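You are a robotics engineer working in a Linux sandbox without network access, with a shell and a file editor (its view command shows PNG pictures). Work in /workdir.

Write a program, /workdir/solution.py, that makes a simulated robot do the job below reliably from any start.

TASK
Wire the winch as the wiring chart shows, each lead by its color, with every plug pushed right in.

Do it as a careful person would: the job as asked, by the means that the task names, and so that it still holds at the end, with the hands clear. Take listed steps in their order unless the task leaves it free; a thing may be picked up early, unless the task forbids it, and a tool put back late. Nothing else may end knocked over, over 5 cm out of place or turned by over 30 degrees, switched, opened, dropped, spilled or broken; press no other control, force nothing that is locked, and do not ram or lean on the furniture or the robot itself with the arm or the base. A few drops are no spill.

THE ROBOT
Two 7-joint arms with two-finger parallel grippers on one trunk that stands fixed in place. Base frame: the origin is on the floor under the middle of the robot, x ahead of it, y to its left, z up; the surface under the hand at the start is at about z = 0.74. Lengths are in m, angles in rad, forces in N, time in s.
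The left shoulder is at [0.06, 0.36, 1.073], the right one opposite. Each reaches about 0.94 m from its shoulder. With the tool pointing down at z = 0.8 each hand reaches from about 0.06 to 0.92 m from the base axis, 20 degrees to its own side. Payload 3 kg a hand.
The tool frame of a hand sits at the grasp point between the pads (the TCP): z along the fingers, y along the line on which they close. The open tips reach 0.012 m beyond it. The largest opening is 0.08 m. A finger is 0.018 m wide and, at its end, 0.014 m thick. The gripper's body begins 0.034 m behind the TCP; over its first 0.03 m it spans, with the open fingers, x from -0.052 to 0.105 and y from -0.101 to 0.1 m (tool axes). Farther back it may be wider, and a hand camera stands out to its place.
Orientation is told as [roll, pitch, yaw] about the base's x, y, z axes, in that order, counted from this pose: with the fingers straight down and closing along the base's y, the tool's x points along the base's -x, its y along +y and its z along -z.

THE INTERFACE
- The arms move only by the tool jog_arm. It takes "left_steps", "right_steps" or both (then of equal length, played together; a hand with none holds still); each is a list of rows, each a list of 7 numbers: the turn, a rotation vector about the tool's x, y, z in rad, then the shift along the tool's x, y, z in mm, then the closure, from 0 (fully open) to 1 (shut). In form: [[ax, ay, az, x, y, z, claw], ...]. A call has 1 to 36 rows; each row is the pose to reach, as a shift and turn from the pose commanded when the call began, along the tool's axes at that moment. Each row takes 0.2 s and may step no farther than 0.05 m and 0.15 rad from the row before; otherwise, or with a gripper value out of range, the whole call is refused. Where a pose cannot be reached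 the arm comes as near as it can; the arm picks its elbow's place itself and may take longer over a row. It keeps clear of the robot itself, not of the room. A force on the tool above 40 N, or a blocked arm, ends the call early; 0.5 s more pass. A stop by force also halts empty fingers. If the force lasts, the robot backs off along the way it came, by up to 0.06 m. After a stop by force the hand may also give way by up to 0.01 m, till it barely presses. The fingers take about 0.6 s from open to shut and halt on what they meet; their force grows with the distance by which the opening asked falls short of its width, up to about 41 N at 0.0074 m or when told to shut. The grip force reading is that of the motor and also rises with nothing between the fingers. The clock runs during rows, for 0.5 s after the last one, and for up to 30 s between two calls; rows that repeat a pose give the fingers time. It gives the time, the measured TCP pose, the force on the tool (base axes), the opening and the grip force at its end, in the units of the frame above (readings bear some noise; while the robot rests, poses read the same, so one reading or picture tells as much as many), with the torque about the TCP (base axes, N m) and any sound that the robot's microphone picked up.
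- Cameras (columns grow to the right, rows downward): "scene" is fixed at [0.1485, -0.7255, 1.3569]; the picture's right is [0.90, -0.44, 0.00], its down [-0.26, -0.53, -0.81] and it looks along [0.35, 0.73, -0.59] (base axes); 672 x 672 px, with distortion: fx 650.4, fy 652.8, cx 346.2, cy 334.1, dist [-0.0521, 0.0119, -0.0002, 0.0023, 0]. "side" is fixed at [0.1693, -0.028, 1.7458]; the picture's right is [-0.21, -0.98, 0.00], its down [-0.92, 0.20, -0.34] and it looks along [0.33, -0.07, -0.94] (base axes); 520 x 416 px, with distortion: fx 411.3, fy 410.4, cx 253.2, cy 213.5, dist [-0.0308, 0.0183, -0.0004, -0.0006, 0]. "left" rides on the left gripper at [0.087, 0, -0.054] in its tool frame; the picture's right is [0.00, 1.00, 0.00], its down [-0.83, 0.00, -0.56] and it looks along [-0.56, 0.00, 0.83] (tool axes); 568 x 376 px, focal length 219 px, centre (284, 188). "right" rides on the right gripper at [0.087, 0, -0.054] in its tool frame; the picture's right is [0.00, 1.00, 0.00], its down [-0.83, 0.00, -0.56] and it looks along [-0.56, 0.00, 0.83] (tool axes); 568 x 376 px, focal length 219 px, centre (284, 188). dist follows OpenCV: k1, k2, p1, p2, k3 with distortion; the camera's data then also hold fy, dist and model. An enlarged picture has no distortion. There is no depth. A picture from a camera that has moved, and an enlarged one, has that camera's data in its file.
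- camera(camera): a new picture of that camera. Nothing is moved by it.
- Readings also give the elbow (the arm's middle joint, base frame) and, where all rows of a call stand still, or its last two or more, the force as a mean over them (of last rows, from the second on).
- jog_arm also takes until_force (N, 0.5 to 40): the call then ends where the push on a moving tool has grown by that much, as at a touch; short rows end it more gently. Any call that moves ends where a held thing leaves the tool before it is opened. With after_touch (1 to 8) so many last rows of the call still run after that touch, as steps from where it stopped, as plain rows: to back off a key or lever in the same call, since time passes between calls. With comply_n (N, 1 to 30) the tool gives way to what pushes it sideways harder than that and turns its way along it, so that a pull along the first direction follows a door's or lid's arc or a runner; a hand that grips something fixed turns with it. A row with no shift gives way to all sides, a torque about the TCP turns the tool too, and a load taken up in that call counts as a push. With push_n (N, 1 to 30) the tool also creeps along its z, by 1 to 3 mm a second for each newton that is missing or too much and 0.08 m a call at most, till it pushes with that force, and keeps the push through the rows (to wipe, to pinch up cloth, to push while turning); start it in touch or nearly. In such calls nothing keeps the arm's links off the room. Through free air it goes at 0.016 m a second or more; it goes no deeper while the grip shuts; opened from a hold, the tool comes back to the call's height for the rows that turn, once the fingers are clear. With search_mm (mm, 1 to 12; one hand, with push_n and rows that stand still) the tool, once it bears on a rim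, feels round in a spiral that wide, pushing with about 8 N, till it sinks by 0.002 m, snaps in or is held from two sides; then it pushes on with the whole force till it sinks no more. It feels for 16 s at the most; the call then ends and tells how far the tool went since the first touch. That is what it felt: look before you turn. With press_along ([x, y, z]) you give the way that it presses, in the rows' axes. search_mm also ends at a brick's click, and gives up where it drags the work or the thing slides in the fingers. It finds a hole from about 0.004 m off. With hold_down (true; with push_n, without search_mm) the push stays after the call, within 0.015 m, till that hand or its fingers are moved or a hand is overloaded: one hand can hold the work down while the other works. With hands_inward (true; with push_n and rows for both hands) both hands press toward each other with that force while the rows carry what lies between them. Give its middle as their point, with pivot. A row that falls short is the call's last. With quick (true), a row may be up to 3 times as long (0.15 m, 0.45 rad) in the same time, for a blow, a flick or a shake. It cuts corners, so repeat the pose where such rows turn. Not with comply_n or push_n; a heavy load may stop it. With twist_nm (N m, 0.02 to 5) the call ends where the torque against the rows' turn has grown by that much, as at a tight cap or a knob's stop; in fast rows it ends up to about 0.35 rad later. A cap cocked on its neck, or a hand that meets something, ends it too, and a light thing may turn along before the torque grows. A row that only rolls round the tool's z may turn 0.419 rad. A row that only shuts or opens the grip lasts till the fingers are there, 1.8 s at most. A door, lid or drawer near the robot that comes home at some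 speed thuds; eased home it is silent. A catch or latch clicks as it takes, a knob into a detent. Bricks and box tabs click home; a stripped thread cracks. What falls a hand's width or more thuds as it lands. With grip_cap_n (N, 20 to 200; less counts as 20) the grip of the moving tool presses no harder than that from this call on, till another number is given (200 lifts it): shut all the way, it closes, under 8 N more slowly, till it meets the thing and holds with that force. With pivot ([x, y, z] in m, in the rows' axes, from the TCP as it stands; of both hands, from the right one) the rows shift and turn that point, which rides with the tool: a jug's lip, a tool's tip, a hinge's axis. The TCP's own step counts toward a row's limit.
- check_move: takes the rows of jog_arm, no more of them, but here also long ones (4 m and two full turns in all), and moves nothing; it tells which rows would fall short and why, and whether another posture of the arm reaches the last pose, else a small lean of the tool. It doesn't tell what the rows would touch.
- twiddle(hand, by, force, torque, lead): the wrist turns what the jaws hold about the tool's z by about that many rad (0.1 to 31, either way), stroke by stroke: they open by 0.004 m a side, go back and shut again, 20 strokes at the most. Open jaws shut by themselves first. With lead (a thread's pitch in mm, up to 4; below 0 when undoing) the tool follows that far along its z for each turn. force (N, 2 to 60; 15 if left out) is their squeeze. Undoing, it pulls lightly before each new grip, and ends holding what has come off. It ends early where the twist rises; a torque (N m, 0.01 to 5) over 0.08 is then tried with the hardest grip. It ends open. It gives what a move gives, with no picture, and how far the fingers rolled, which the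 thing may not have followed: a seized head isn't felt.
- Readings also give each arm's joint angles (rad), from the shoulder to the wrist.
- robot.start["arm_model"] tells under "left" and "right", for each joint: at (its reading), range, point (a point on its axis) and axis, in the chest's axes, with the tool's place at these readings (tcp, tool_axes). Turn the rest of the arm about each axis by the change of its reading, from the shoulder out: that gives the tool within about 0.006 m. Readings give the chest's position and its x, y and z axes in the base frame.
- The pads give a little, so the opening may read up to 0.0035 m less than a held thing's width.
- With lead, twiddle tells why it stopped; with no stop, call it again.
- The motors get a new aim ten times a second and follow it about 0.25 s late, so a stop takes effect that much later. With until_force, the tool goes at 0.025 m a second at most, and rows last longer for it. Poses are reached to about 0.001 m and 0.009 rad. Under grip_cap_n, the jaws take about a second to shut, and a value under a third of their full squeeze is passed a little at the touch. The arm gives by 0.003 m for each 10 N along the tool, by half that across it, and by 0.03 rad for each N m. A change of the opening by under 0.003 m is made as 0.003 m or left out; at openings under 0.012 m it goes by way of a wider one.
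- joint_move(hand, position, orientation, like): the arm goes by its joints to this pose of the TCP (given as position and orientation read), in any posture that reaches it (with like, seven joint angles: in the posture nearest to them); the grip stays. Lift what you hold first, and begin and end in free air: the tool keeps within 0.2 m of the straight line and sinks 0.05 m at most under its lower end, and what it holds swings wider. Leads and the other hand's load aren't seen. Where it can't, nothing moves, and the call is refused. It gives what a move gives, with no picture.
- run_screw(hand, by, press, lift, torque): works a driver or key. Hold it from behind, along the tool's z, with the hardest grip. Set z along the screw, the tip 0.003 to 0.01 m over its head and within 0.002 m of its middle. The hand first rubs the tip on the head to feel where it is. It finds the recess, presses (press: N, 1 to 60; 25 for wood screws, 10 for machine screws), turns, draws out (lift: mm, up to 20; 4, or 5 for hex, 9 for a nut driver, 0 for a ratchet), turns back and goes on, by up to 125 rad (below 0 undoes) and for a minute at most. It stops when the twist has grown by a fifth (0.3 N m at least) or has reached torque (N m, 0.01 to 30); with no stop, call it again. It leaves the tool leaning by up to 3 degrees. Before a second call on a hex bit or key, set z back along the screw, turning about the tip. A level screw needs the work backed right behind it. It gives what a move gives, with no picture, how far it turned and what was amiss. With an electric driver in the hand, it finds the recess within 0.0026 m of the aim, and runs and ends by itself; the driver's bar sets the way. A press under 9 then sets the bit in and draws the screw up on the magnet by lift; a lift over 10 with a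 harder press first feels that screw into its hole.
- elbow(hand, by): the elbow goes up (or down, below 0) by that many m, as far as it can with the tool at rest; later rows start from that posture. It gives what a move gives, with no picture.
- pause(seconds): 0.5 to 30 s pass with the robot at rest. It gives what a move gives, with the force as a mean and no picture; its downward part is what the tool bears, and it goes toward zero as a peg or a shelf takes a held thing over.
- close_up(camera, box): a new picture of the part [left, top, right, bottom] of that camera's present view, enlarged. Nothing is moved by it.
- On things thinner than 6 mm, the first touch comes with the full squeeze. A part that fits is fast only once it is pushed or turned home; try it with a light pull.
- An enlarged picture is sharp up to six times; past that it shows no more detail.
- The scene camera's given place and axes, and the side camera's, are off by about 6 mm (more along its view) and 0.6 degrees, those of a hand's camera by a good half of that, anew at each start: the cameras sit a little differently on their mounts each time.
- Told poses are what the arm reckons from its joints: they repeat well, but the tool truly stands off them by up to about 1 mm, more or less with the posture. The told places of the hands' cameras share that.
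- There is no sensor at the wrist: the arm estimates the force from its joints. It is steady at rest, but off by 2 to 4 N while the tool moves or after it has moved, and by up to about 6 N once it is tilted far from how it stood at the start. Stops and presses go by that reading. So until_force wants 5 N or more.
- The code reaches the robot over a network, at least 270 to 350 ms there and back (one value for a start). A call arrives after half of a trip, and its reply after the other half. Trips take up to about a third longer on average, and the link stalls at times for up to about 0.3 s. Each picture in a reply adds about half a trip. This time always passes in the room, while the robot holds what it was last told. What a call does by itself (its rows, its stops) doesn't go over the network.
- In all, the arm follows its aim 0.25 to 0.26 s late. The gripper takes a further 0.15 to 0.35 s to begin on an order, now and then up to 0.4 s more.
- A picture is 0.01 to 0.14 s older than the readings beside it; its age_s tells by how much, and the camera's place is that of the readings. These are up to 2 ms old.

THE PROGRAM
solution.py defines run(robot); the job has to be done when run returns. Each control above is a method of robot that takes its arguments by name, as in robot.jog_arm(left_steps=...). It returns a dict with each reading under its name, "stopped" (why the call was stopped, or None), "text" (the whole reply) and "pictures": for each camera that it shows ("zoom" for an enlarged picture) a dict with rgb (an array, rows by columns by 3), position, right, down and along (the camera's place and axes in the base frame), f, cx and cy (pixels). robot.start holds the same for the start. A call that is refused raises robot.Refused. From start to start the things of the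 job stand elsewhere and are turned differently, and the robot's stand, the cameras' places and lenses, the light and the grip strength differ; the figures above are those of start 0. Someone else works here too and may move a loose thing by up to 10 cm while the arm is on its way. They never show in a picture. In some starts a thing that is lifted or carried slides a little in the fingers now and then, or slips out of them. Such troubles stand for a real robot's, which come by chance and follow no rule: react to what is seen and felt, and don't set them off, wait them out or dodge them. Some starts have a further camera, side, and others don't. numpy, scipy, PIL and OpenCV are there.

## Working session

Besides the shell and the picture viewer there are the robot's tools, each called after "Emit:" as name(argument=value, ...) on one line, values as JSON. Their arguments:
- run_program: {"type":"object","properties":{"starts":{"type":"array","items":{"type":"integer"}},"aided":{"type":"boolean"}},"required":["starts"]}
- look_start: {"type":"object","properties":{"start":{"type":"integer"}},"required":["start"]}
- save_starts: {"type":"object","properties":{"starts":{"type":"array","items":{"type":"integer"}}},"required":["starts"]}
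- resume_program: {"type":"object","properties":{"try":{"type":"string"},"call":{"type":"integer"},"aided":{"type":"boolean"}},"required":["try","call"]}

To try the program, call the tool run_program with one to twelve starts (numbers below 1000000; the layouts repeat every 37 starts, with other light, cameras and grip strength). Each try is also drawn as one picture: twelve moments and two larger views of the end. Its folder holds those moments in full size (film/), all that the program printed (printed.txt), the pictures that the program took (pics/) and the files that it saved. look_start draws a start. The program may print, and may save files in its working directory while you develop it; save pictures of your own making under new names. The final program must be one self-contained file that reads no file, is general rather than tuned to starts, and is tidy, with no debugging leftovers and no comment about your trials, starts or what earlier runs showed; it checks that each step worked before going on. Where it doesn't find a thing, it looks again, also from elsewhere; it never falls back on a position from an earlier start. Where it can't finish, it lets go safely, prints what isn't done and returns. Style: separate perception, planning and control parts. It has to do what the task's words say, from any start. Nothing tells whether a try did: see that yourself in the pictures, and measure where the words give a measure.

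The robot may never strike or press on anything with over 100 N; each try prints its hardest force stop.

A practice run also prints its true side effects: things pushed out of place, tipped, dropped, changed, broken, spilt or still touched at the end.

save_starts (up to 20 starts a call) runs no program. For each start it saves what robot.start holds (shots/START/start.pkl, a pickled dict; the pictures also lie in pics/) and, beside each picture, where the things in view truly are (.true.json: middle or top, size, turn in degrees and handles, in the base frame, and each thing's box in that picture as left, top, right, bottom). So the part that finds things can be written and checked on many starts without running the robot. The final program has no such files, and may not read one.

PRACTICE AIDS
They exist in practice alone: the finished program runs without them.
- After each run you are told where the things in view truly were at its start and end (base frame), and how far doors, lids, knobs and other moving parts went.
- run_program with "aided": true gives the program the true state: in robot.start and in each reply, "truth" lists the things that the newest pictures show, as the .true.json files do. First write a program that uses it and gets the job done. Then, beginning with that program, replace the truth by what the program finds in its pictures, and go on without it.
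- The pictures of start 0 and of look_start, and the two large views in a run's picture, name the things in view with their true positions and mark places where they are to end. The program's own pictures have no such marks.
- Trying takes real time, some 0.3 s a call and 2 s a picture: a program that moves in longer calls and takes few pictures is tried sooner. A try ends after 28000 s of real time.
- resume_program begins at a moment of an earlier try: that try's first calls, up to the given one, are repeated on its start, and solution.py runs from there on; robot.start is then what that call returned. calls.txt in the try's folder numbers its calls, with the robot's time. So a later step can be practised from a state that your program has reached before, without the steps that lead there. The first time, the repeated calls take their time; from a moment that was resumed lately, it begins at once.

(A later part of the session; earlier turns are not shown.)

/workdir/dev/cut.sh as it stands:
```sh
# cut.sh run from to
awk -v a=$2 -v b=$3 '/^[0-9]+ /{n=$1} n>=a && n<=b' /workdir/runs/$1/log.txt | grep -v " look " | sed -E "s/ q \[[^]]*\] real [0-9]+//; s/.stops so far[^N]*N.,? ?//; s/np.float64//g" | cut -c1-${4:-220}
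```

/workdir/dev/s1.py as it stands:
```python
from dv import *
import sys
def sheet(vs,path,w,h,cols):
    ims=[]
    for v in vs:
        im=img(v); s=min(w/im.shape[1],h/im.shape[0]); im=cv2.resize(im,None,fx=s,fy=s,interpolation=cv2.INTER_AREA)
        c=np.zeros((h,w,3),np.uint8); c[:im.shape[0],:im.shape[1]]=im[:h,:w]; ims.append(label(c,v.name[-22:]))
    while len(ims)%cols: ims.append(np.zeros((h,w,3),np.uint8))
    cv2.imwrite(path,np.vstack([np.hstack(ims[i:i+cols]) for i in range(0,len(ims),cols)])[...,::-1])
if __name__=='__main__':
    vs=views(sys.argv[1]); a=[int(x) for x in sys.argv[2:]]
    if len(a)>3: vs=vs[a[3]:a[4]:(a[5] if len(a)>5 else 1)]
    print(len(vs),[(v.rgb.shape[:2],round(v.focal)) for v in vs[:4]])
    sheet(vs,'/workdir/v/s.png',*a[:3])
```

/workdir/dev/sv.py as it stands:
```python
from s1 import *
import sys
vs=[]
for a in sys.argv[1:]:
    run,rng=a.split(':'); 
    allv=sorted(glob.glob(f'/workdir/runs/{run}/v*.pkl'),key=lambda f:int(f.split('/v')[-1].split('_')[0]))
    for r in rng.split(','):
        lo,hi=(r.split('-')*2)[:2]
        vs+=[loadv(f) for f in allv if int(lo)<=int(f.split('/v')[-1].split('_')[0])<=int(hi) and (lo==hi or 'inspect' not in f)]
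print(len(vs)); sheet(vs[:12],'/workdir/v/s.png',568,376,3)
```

View /workdir/runs/017_start183/film.png

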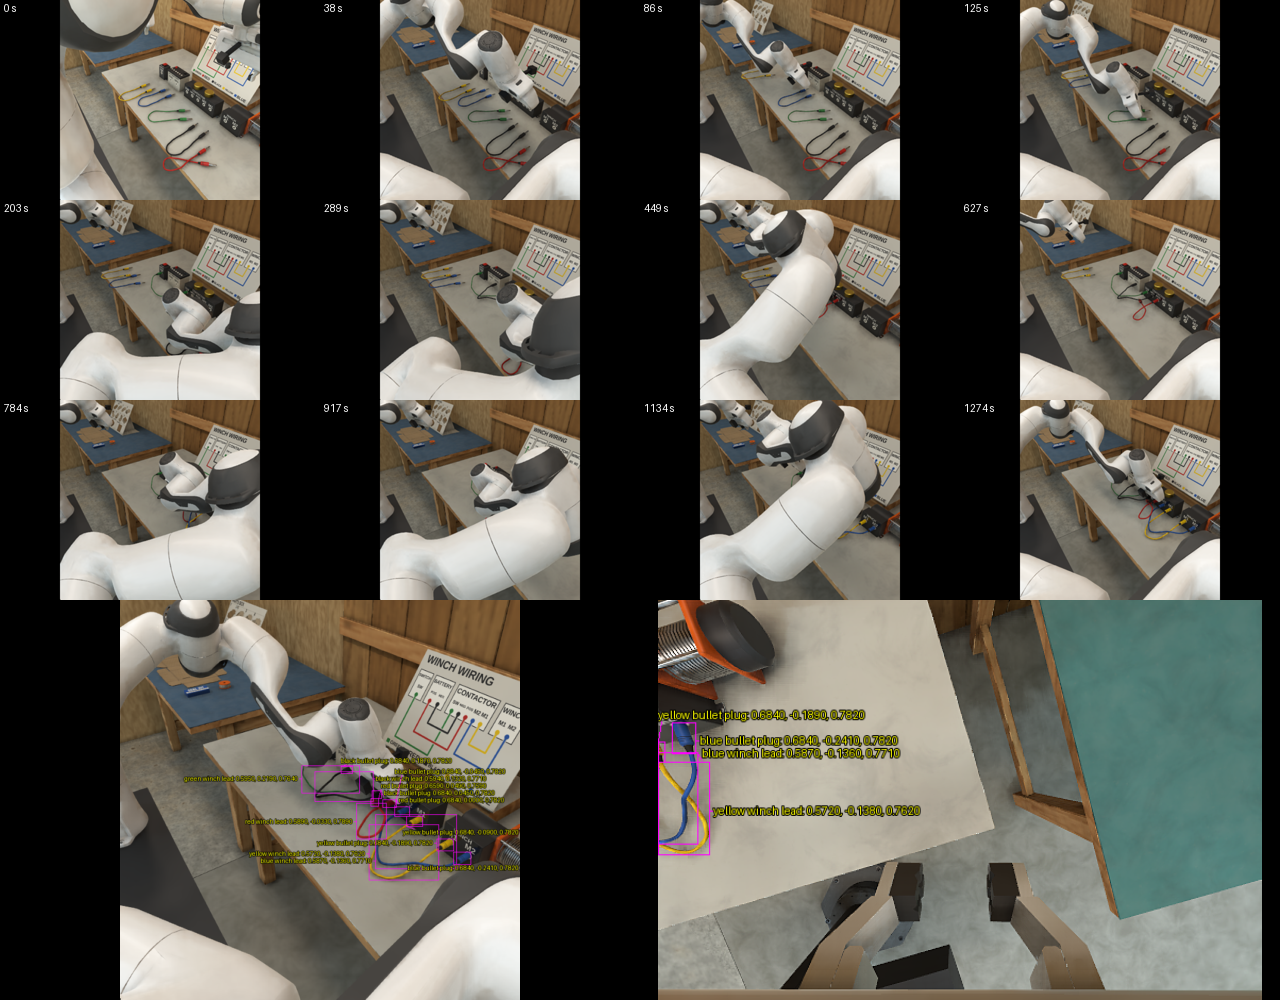

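```bash
cd /workdir/dev; python sv.py 017_start183:126-258; sh cut.sh 017_start183 128 216 200
```

```text
23
128 jog3 r t 252.8 [0.5963, 0.187, 0.8512] [-0.002, 0.501, 3.14] w 0.0282 F [-1.0, 0.5, 0.0] 
    seating_gap 0.1s 0.0009525455897381829 
130 jm r t 255.7 [0.5577, -0.0405, 0.9106] [-0.003, 0.501, 3.136] w 0.0282 F [0.1, 1.7, -1.9] 
131 jm r t 258.2 [0.5188, -0.2681, 0.9696] [0.002, 0.501, 3.14] w 0.0282 F [-0.9, 0.9, -1.4] 
    scan_table 0.9s [<red [0.5148, -0.2386, 0.7475] h=2.1 p=0.0 s=1.00>, <red [0.4788, -0.2955, 0.7475] h=-48.4 p=0.0 s=0.69>] 
    plan_transfer 0.1s <T right sock=False open=0.031 lean=0.5 back=0.016 ahead=True red h=-48 skew=0 way=[[0.54, -0.3, 1.2], [0.54, -0.24, 1.2], [0.54, -0.24, 0.82]]> 
133 jm r t 262.0 [0.4684, -0.2837, 0.8448] [-0.002, 0.499, 2.297] w 0.0282 F [-0.5, 0.6, -0.1] 
    measure_plug 1.4s <red [0.4789, -0.2974, 0.7487] h=-48.3 p=4.8 s=0.68> 
    plan_transfer 0.0s <T right sock=False open=0.031 lean=0.5669331780338723 back=0.016 ahead=True red h=-48 skew=0 way=[[0.54, -0.3, 1.2], [0.54, -0.24, 1.2], [0.54, -0.24, 0.82]]> 
135 jog4 r t 265.6 [0.4684, -0.2862, 0.8057] [0.004, 0.648, 2.298] w 0.0309 F [-1.2, 0.7, -1.3] 
136 jog16 r t 269.6 [0.4685, -0.2855, 0.754] [0.002, 0.648, 2.298] w 0.0309 F [-1.3, 0.0, 1.8] 
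137 jog1 r t 271.1 [0.4684, -0.2855, 0.754] [0.002, 0.648, 2.298] w 0.0139 F [-0.6, 0.3, 0.1] 
138 jog4 r t 272.6 [0.468, -0.2852, 0.8151] [0.002, 0.648, 2.298] w 0.0139 F [-2.1, 0.1, -2.8] 
139 jm r t 274.8 [0.5057, -0.2917, 1.0063] [0.012, 0.607, 2.724] w 0.0139 F [-1.6, 1.0, -2.7] 
140 jm r t 277.0 [0.5425, -0.2977, 1.1979] [0.002, 0.564, 3.135] w 0.0139 F [-1.1, 0.9, -2.2] 
141 jm r t 278.3 [0.5434, -0.2384, 1.1973] [-0.002, 0.567, 3.14] w 0.0139 F [-1.4, -0.2, -1.5] 
142 jm r t 280.0 [0.5428, -0.2381, 1.0097] [-0.003, 0.567, 3.138] w 0.0139 F [-0.2, 0.5, -0.5] 
143 jm r t 281.9 [0.5433, -0.2383, 0.8221] [0.0, 0.567, 3.138] w 0.0139 F [-0.4, 0.9, -1.1] 
144 jog12 r t 285.3 [0.5433, -0.2383, 0.7569] [0.0, 0.567, 3.138] w 0.0139 F [-0.6, 0.8, -0.4] 
145 jog2 r t 286.9 [0.5433, -0.2384, 0.757] [0.0, 0.567, 3.138] w 0.0279 F [-0.6, 0.7, -0.1] 
146 jog3 r t 289.1 [0.5442, -0.2374, 0.8477] [-0.002, 0.567, 3.138] w 0.0279 F [-1.0, 0.8, -0.9] 
147 jm r t 291.5 [0.5199, -0.1482, 0.9702] [0.004, 0.501, 3.136] w 0.0279 F [-0.1, 0.8, -1.7] 
    scan_table 0.9s [<red [0.5581, -0.2382, 0.7475] h=-1.8 p=0.0 s=1.00>, <red [0.5449, -0.1809, 0.7475] h=46.5 p=0.0 s=1.00>] 
    plan_transfer 0.1s <T right sock=False open=0.031 lean=0.5 back=0.012 ahead=True red h=-2 skew=0 way=[[0.55, -0.24, 1.2], [0.55, -0.18, 1.2], [0.55, -0.18, 0.82]]> 
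149 jm r t 294.6 [0.5461, -0.2378, 0.8444] [-0.002, 0.506, 3.11] w 0.0279 F [-0.2, 1.7, 0.2] 
    measure_plug 1.3s <red [0.5588, -0.2374, 0.7485] h=-0.0 p=5.1 s=0.68> 
    plan_transfer 0.0s <T right sock=False open=0.031 lean=0.560423021801829 back=0.012 ahead=True red h=-0 skew=0 way=[[0.55, -0.24, 1.2], [0.55, -0.18, 1.2], [0.55, -0.18, 0.82]]> 
151 jog4 r t 297.9 [0.5469, -0.2374, 0.8057] [-0.004, 0.653, 3.14] w 0.0309 F [-1.0, 0.8, -0.6] 
152 jog16 r t 301.9 [0.5468, -0.2374, 0.7538] [-0.002, 0.653, 3.14] w 0.0309 F [-1.5, 1.2, 1.8] 
153 jog1 r t 303.4 [0.5469, -0.2374, 0.7537] [-0.002, 0.653, 3.14] w 0.0139 F [-1.0, 1.2, -0.5] 
154 jog4 r t 305.0 [0.5465, -0.2373, 0.8151] [-0.002, 0.653, 3.14] w 0.0139 F [-2.1, 1.0, -2.6] 
155 jm r t 307.0 [0.5471, -0.2378, 1.0065] [-0.002, 0.606, 3.14] w 0.0139 F [-1.6, 0.8, -2.2] 
156 jm r t 308.7 [0.5475, -0.2371, 1.1977] [0.003, 0.562, 3.136] w 0.0139 F [-0.9, 1.0, -2.8] 
157 jm r t 310.1 [0.5476, -0.1813, 1.1971] [0.002, 0.56, -3.14] w 0.0139 F [-0.7, 0.7, -1.4] 
158 jm r t 311.7 [0.5476, -0.181, 1.0097] [0.002, 0.564, -3.138] w 0.0139 F [-1.1, 0.8, 0.1] 
159 jm r t 313.5 [0.5472, -0.1806, 0.8225] [0.002, 0.558, 3.137] w 0.0139 F [-0.5, 0.5, -0.3] 
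160 jog12 r t 316.9 [0.5475, -0.1807, 0.7569] [0.002, 0.558, 3.137] w 0.0139 F [-1.4, 1.6, -1.0] 
161 jog2 r t 318.5 [0.5475, -0.1809, 0.7571] [0.002, 0.558, 3.137] w 0.0279 F [-1.2, 1.5, -0.8] 
162 jog3 r t 319.9 [0.547, -0.1809, 0.8479] [0.002, 0.557, 3.136] w 0.0279 F [-0.6, 0.4, -3.0] 
163 jm r t 322.1 [0.5186, -0.3002, 0.97] [0.002, 0.501, 3.136] w 0.0279 F [-1.3, 2.2, -1.5] 
    scan_table 0.8s [<red [0.5597, -0.1798, 0.7475] h=2.1 p=0.0 s=1.00>, <red [0.5472, -0.1281, 0.7475] h=43.8 p=0.0 s=1.00>] 
    plan_transfer 0.1s <T right sock=True open=0.023 lean=0.5 back=0.016 ahead=True red h=2 skew=0 way=[[0.54, 0.0, 0.82], [0.6, 0.0, 0.79]]> 
165 jm r t 325.5 [0.5438, -0.1803, 0.8449] [0.0, 0.496, -3.105] w 0.0279 F [-1.8, 0.3, -0.2] 
    measure_plug 1.3s <red [0.5594, -0.1802, 0.7482] h=-0.2 p=5.6 s=0.70> 
    plan_transfer 0.1s <T right sock=True open=0.031 lean=0.5525614527206001 back=0.012 ahead=True red h=-0 skew=0 way=[[0.55, 0.0, 0.82], [0.61, 0.0, 0.79]]> 
167 jog4 r t 328.8 [0.5471, -0.1795, 0.8051] [-0.001, 0.653, 3.138] w 0.0309 F [-0.7, 1.1, 0.8] 
168 jog16 r t 332.8 [0.5475, -0.1805, 0.7536] [0.0, 0.654, 3.14] w 0.0309 F [-0.1, 0.2, 3.7] 
169 jog1 r t 334.4 [0.5474, -0.1805, 0.7536] [0.0, 0.654, 3.14] w 0.0139 F [-0.5, 0.9, 0.2] 
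170 jog4 r t 335.9 [0.5469, -0.1806, 0.8148] [0.0, 0.654, 3.138] w 0.0139 F [-0.4, -0.1, -2.4] 
171 jm r t 337.8 [0.5482, 0.0008, 0.8221] [-0.002, 0.557, 3.14] w 0.0139 F [-0.8, 0.3, -1.9] 
172 jm r t 339.1 [0.6073, 0.0009, 0.7892] [-0.002, 0.55, 3.138] w 0.0139 F [-2.0, 0.6, -1.1] 
    measure_held 1.1s <red [0.6183, 0.0015, 0.7834] h=-0.2 p=0.2 s=0.76> 
174 jog1 r t 341.1 [0.6343, 0.001, 0.7878] [-0.003, 0.548, 3.138] w 0.0139 F [-2.1, 1.2, -0.5] 
175 jog5 r t 347.1 [0.6732, 0.0009, 0.7863] [-0.002, 0.51, 3.138] w 0.0139 F [-5.0, 0.8, -1.2] ['the right tool went since the first touch: [0.0194, 0.0003, -0.0006]', 'heard: snap', 'stopped in row 5
176 jog2 r t 348.5 [0.6736, 0.0009, 0.7854] [-0.002, 0.51, 3.138] w 0.0279 F [-1.5, 1.3, 0.6] 
177 jog3 r t 349.9 [0.5957, 0.0007, 0.851] [-0.004, 0.506, 3.138] w 0.0279 F [-0.5, -0.2, -1.2] 
    seating_gap 0.2s 0.00016651790819208643 
179 jm r t 352.8 [0.5192, -0.1593, 0.9703] [-0.002, 0.497, 3.14] w 0.0279 F [0.1, 2.4, -0.3] 
    scan_table 1.5s [] 
181 jm r t 355.8 [0.5197, -0.0389, 0.9698] [0.002, 0.496, 3.14] w 0.0279 F [-0.1, -0.9, -1.4] 
    scan_table 2.0s [<red [0.6492, 0.0339, 0.7475] h=-118.5 p=0.0 s=0.29>] 
    plan_transfer 1.2s None 
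PRINT Trying again: no hand can take the red plug.
183 jog2 r t 358.9 [0.5197, -0.0391, 0.9699] [0.0, 0.497, 3.14] w 0.0279 F [-0.3, -1.3, -1.7] 
184 jog1 r t 359.9 [0.5197, -0.0391, 0.9698] [0.0, 0.497, 3.14] w 0.0279 F [-0.1, -1.0, -1.7] 
185 jm r t 361.9 [0.52, 0.124, 0.9696] [-0.002, 0.496, 3.135] w 0.0279 F [-0.6, -0.1, -0.8] 
    scan_table 4.2s [<blue [0.5379, 0.3631, 0.7475] h=-23.9 p=0.0 s=1.00>, <blue [0.5607, 0.4585, 0.7475] h=-7.6 p=0.0 s=1.00>, <yellow [0.5337, 0.4818, 0.7475] h=-25.8 p=0.0 s=0.76>] 
187 jm r t 365.8 [0.5192, -0.0862, 0.9699] [-0.005, 0.501, 3.14] w 0.0279 F [-1.6, 1.4, -0.7] 
    scan_table 0.9s [] 
189 jm r t 370.0 [0.5207, 0.2354, 0.9702] [0.003, 0.496, 3.136] w 0.0279 F [-1.6, 0.6, 0.9] 
    scan_table 2.0s [<yellow [0.5297, 0.4855, 0.7475] h=-24.7 p=0.0 s=1.00>, <yellow [0.558, 0.5761, 0.7475] h=-8.6 p=0.0 s=1.00>, <blue [0.538, 0.3638, 0.7475] h=-23.8 p=0.0 s=1.00>, <blue [0.5603, 0
    plan_transfer 1.2s None 
PRINT Trying again: no hand can take the red plug.
191 jog2 r t 373.6 [0.5204, 0.2355, 0.9702] [0.002, 0.496, 3.138] w 0.0279 F [-1.5, 0.4, 0.8] 
192 jog1 r t 374.6 [0.5204, 0.2355, 0.9702] [0.002, 0.496, 3.138] w 0.0279 F [-1.2, 0.3, 0.8] 
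193 jm r t 377.4 [0.5195, -0.07, 0.97] [0.0, 0.501, 3.138] w 0.0279 F [-0.3, 1.1, -0.5] 
    scan_table 0.9s [<red [0.6484, 0.0364, 0.7475] h=-121.5 p=0.0 s=0.27>] 
    plan_transfer 0.5s None 
PRINT Trying again: no hand can take the red plug.
195 jog2 r t 380.3 [0.5196, -0.07, 0.97] [0.0, 0.499, 3.14] w 0.0279 F [-0.4, 1.1, -0.2] 
196 jog1 r t 381.3 [0.5196, -0.07, 0.97] [0.0, 0.499, 3.14] w 0.0279 F [-0.4, 1.1, -0.2] 
PRINT Laying the red lead out anew.
197 jm r t 383.2 [0.5942, 0.0006, 0.8516] [0.002, 0.501, -3.142] w 0.0279 F [0.0, 0.6, -0.1] 
198 jog4 r t 384.8 [0.6527, 0.0001, 0.8243] [0.002, 0.501, 3.142] w 0.0279 F [-2.3, 0.5, -0.6] 
199 jog8 r t 387.2 [0.6669, 0.001, 0.7892] [0.002, 0.501, -3.142] w 0.0279 F [-0.9, 0.9, 0.1] 
200 jog1 r t 388.6 [0.6671, 0.0008, 0.7895] [0.002, 0.501, 3.141] w 0.0139 F [-1.3, 1.0, 0.1] 
201 jog22 r t 393.8 [0.6031, 0.0007, 0.7894] [0.002, 0.501, 3.141] w 0.0139 F [0.9, -1.1, 0.0] ['heard: pop']
202 jm r t 394.9 [0.5798, 0.0008, 0.7889] [0.002, 0.501, 3.14] w 0.0139 F [0.9, 1.0, -0.5] 
203 jm r t 396.6 [0.5616, 0.0007, 0.9931] [-0.002, 0.499, 3.138] w 0.0139 F [0.1, 0.6, -1.3] 
204 jm r t 398.2 [0.5444, 0.0012, 1.1978] [-0.002, 0.498, 3.136] w 0.0139 F [-0.8, 0.0, -1.6] 
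205 jm r t 400.1 [0.5437, -0.1291, 1.1977] [0.0, 0.494, 3.14] w 0.0139 F [-1.1, 2.5, -1.4] 
206 jm r t 401.7 [0.544, -0.1289, 1.0106] [-0.003, 0.499, 3.136] w 0.0139 F [-1.4, 0.2, -0.7] 
207 jm r t 403.5 [0.5438, -0.1291, 0.8224] [-0.004, 0.501, 3.14] w 0.0139 F [-0.9, 1.4, -0.3] 
208 jog12 r t 406.9 [0.5432, -0.1286, 0.7566] [-0.004, 0.501, 3.14] w 0.0139 F [0.0, 0.7, 0.0] 
209 jog2 r t 408.3 [0.5433, -0.1287, 0.7567] [-0.004, 0.501, 3.14] w 0.0279 F [0.0, 0.7, 0.3] 
210 jog3 r t 409.7 [0.5437, -0.1294, 0.8473] [-0.004, 0.499, 3.138] w 0.0279 F [-0.9, 1.2, -0.1] 
211 jm r t 411.2 [0.52, -0.0385, 0.9709] [0.004, 0.496, 3.14] w 0.0279 F [-0.6, -0.4, -0.6] 
    scan_table 1.1s [<red [0.5595, -0.129, 0.7475] h=-2.1 p=0.0 s=1.00>, <red [0.5447, -0.0737, 0.7475] h=45.7 p=0.0 s=1.00>] 
    plan_transfer 0.0s <T right sock=True open=0.023 lean=0.5 back=0.016 ahead=True red h=-2 skew=0 way=[[0.54, 0.0, 0.82], [0.6, 0.0, 0.79]]> 
213 jm r t 413.9 [0.5432, -0.1282, 0.8451] [-0.005, 0.501, 3.101] w 0.0279 F [0.4, 1.0, -0.2] 
    measure_plug 2.0s <red [0.5599, -0.1285, 0.7481] h=-0.5 p=5.2 s=0.69> 
    plan_transfer 0.0s <T right sock=True open=0.031 lean=0.559703778165381 back=0.012 ahead=True red h=-0 skew=0 way=[[0.55, 0.0, 0.82], [0.61, 0.0, 0.79]]> 
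215 jog4 r t 417.6 [0.5473, -0.1283, 0.8053] [-0.004, 0.646, 3.133] w 0.0309 F [-0.9, 0.5, -0.5] 
216 jog16 r t 421.7 [0.5479, -0.1287, 0.7536] [-0.002, 0.646, 3.135] w 0.0309 F [0.0, 1.0, 3.0] 
```

View /workdir/v/s.png

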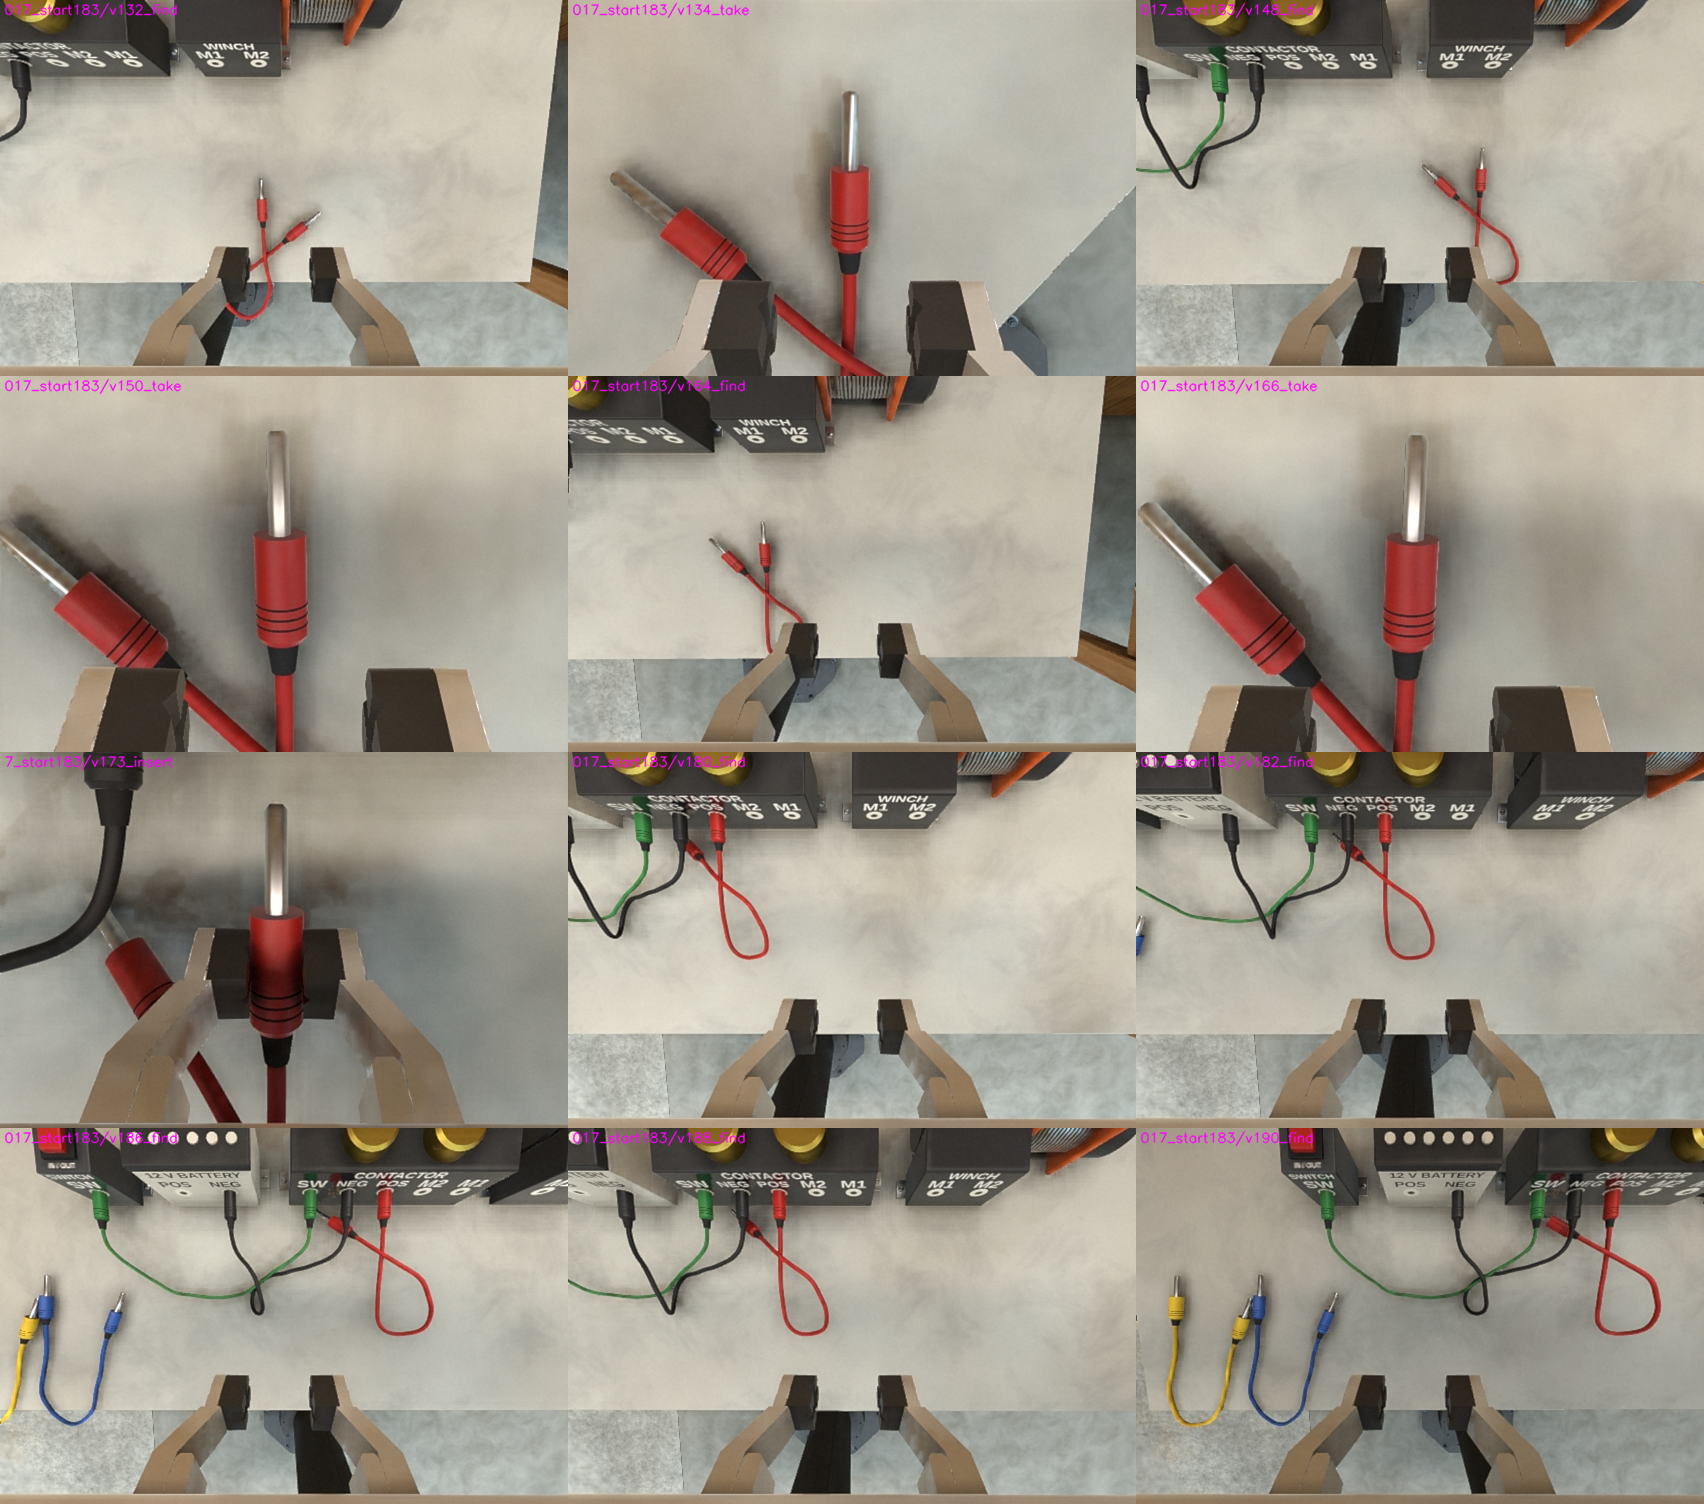

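```bash
cd /workdir/dev; python sv.py 017_start170:59-140; sh cut.sh 017_start170 58 136 170 | grep -v "^[0-9]* jog"
```

```text
16
58 jm l t 112.0 [0.6187, 0.0093, 0.9694] [0.0, 0.496, -3.14] w 0.028 F [-1.9, 0.7, 3.2] 
    scan_table 1.0s [<green [0.6589, 0.0394, 0.7475] h=33.5 p=0.0 s=1.00>, <green [0.6872, -0.0093, 0.7475] h=35.2 p=0.0 s=1.00>, <black [0.7323, -0.0808, 0.7475] h=-4.8 
    plan_transfer 0.0s <T left sock=True open=0.031 lean=0.5 back=0.016 ahead=True green h=34 skew=0 way=[[0.64, 0.34, 0.82], [0.7, 0.34, 0.79]]> 
60 jm l t 115.2 [0.6455, 0.0313, 0.8445] [-0.003, 0.498, -2.559] w 0.028 F [-2.1, -2.0, 3.1] 
    measure_plug 1.7s <green [0.659, 0.0402, 0.7475] h=33.6 p=0.0 s=0.67> 
    plan_transfer 0.0s <T left sock=True open=0.031 lean=0.5 back=0.016 ahead=True green h=34 skew=0 way=[[0.64, 0.34, 0.82], [0.7, 0.34, 0.79]]> 
66 jm l t 128.8 [0.6436, 0.1869, 0.8186] [0.0, 0.499, -2.841] w 0.0136 F [-2.5, 0.2, 0.8] 
67 jm l t 130.4 [0.6415, 0.3419, 0.8225] [-0.005, 0.501, 3.14] w 0.0136 F [-2.3, -2.7, 2.2] 
68 jm l t 132.6 [0.7007, 0.3426, 0.79] [0.002, 0.501, -3.14] w 0.0136 F [-3.0, -0.5, 2.4] 
    measure_held 0.5s <green [0.7172, 0.3419, 0.7814] h=0.1 p=0.0 s=0.66> 
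    seating_gap 0.2s -0.0014054912086797677 
75 jm l t 148.2 [0.619, 0.1821, 0.9701] [0.0, 0.497, -3.138] w 0.0276 F [0.7, -0.7, 0.4] 
    scan_table 1.0s [<blue [0.6591, 0.4718, 0.7475] h=0.6 p=0.0 s=1.00>, <black [0.6149, 0.0375, 0.7475] h=-72.3 p=0.0 s=1.00>, <black [0.6821, 0.0658, 0.7475] h=-67.1 p=
77 jm l t 151.2 [0.6179, 0.3026, 0.9694] [0.002, 0.497, -3.138] w 0.0276 F [-1.7, -0.8, 0.0] 
    scan_table 2.3s [<black [0.6149, 0.0383, 0.7475] h=-72.4 p=0.0 s=1.00>, <yellow [0.6324, 0.4928, 0.7475] h=-15.6 p=0.0 s=0.79>, <black [0.6819, 0.0672, 0.7475] h=-67.
    plan_transfer 4.6s <T left sock=False open=0.031 lean=0.5 back=0.05 ahead=True green h=-60 skew=0 way=[[0.62, 0.24, 0.82]]> 
79 jm l t 159.2 [0.6597, 0.1454, 0.8444] [-0.002, 0.503, 2.099] w 0.0276 F [-0.1, 0.4, 1.7] 
    measure_plug 2.3s <green [0.6855, 0.1009, 0.7475] h=-59.3 p=0.0 s=0.68> 
    plan_transfer 1.2s <T left sock=False open=0.031 lean=0.5 back=0.05 ahead=True green h=-59 skew=0 way=[[0.62, 0.24, 0.82]]> 
85 jm l t 173.8 [0.6165, 0.2404, 0.8224] [0.003, 0.497, 2.545] w 0.0046 F [0.4, 0.2, 1.7] 
89 jm l t 181.8 [0.6183, 0.3304, 0.97] [0.0, 0.501, -3.136] w 0.0283 F [-1.3, 0.5, 0.8] 
    scan_table 1.4s [<yellow [0.6557, 0.5774, 0.7475] h=-6.9 p=0.0 s=1.00>, <black [0.62, 0.118, 0.7475] h=-51.6 p=0.0 s=1.00>, <green [0.6644, 0.207, 0.7475] h=-42.9 p=0
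    plan_transfer 0.2s <T left sock=True open=0.031 lean=0.5 back=0.016 ahead=True green h=-43 skew=0 way=[[0.64, 0.09, 0.82], [0.7, 0.09, 0.79]]> 
91 jm l t 185.6 [0.6528, 0.2173, 0.8446] [-0.002, 0.499, 2.395] w 0.0283 F [-0.6, 3.5, 2.4] 
    measure_plug 1.6s <green [0.6655, 0.2091, 0.7636] h=-39.8 p=7.0 s=0.62> 
    plan_transfer 0.1s <T left sock=True open=0.031 lean=0.5274757687940187 back=0.016 ahead=True green h=-40 skew=0 way=[[0.64, 0.09, 0.82], [0.7, 0.09, 0.79]]> 
97 jm l t 199.2 [0.6426, 0.0894, 0.8203] [-0.005, 0.53, 3.14] w 0.0136 F [0.0, 0.5, 0.7] 
98 jm l t 200.6 [0.7016, 0.0896, 0.7879] [0.003, 0.524, -3.14] w 0.0136 F [-2.0, -0.2, 1.7] 
    measure_held 0.5s <green [0.7131, 0.0896, 0.7761] h=1.1 p=-0.5 s=0.68> 
    seating_gap 0.1s -0.0012096495379877125 
105 jm l t 215.8 [0.6188, 0.0879, 0.9696] [-0.005, 0.499, -3.14] w 0.0276 F [-0.3, 0.1, 3.2] 
    scan_table 0.9s [<red [0.6965, -0.2216, 0.7475] h=12.3 p=0.0 s=0.87>, <black [0.6201, 0.1192, 0.7475] h=-54.0 p=0.0 s=0.79>, <black [0.694, 0.1638, 0.7475] h=-56.0 p=
    plan_transfer 0.1s <T left sock=True open=0.031 lean=0.5 back=0.016 ahead=True black h=-56 skew=0 way=[[0.64, 0.16, 1.2], [0.64, -0.03, 1.2], [0.64, -0.03, 0.82], [0.
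107 jm l t 220.9 [0.6849, 0.1769, 0.8444] [0.002, 0.497, 2.166] w 0.0276 F [-0.2, 1.7, 2.8] 
    measure_plug 1.4s <black [0.6957, 0.1636, 0.7495] h=-50.8 p=-9.6 s=0.60> 
    plan_transfer 0.1s <T left sock=True open=0.031 lean=0.6674382332057518 back=0.016 ahead=True black h=-51 skew=0 way=[[0.64, 0.16, 1.2], [0.64, -0.03, 1.2], [0.64, -0
113 jm l t 232.9 [0.6804, 0.1702, 0.9106] [-0.002, 0.539, 2.468] w 0.0 F [-2.7, 0.2, 3.1] ['heard: thud', 'stopped (left hand): the held thing left the tool; the commande
PRINT Trying again: the left hand was stopped: stopped (left hand): the held thing left the tool; the commanded pose is now the measured one.
116 jm l t 237.7 [0.6178, 0.2594, 0.9698] [0.0, 0.496, -3.136] w 0.028 F [-1.9, 0.1, 0.8] 
    scan_table 1.0s [<yellow [0.6556, 0.5772, 0.7475] h=-7.1 p=0.0 s=1.00>, <blue [0.659, 0.4728, 0.7475] h=0.6 p=0.0 s=1.00>, <black [0.6403, 0.0914, 0.7475] h=-41.0 p=0
    plan_transfer 0.1s <T left sock=True open=0.031 lean=0.5 back=0.012 ahead=True black h=-41 skew=0 way=[[0.65, 0.09, 1.2], [0.65, -0.03, 1.2], [0.65, -0.03, 0.82], [0.
118 jm l t 241.2 [0.6309, 0.0991, 0.8449] [-0.003, 0.501, 2.43] w 0.028 F [-0.9, 2.1, 3.4] 
    measure_plug 2.3s <black [0.6405, 0.092, 0.7483] h=-38.4 p=5.7 s=0.61> 
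    plan_transfer 0.1s <T left sock=True open=0.031 lean=0.5499479728971931 back=0.012 ahead=True black h=-38 skew=0 way=[[0.65, 0.09, 1.2], [0.65, -0.03, 1.2], [0.65, -0
124 jm l t 253.8 [0.6382, 0.0956, 1.0062] [0.013, 0.595, 2.812] w 0.0136 F [-2.3, 0.2, 0.8] 
125 jm l t 256.2 [0.6468, 0.0922, 1.1965] [0.005, 0.551, -3.135] w 0.0136 F [-1.4, 0.2, 1.4] 
126 jm l t 258.6 [0.6473, -0.0254, 1.1973] [0.0, 0.545, -3.138] w 0.0129 F [-1.7, 1.1, 1.6] 
127 jm l t 260.0 [0.6472, -0.0255, 1.0099] [-0.002, 0.55, -3.135] w 0.0129 F [-0.3, -0.2, 2.2] 
128 jm l t 261.5 [0.6468, -0.0253, 0.8228] [0.004, 0.548, -3.136] w 0.0129 F [-2.2, -0.4, 3.8] 
129 jm l t 262.9 [0.6468, 0.0438, 0.823] [0.004, 0.55, -3.138] w 0.0129 F [-1.3, -0.4, 1.3] 
130 jm l t 264.3 [0.7053, 0.0443, 0.7903] [0.004, 0.55, -3.138] w 0.0129 F [-2.5, 0.1, 1.6] 
    measure_held 0.5s <black [0.7165, 0.0443, 0.7802] h=0.4 p=0.1 s=0.71> 
    seating_gap 0.1s -0.0009903757221023425 
```

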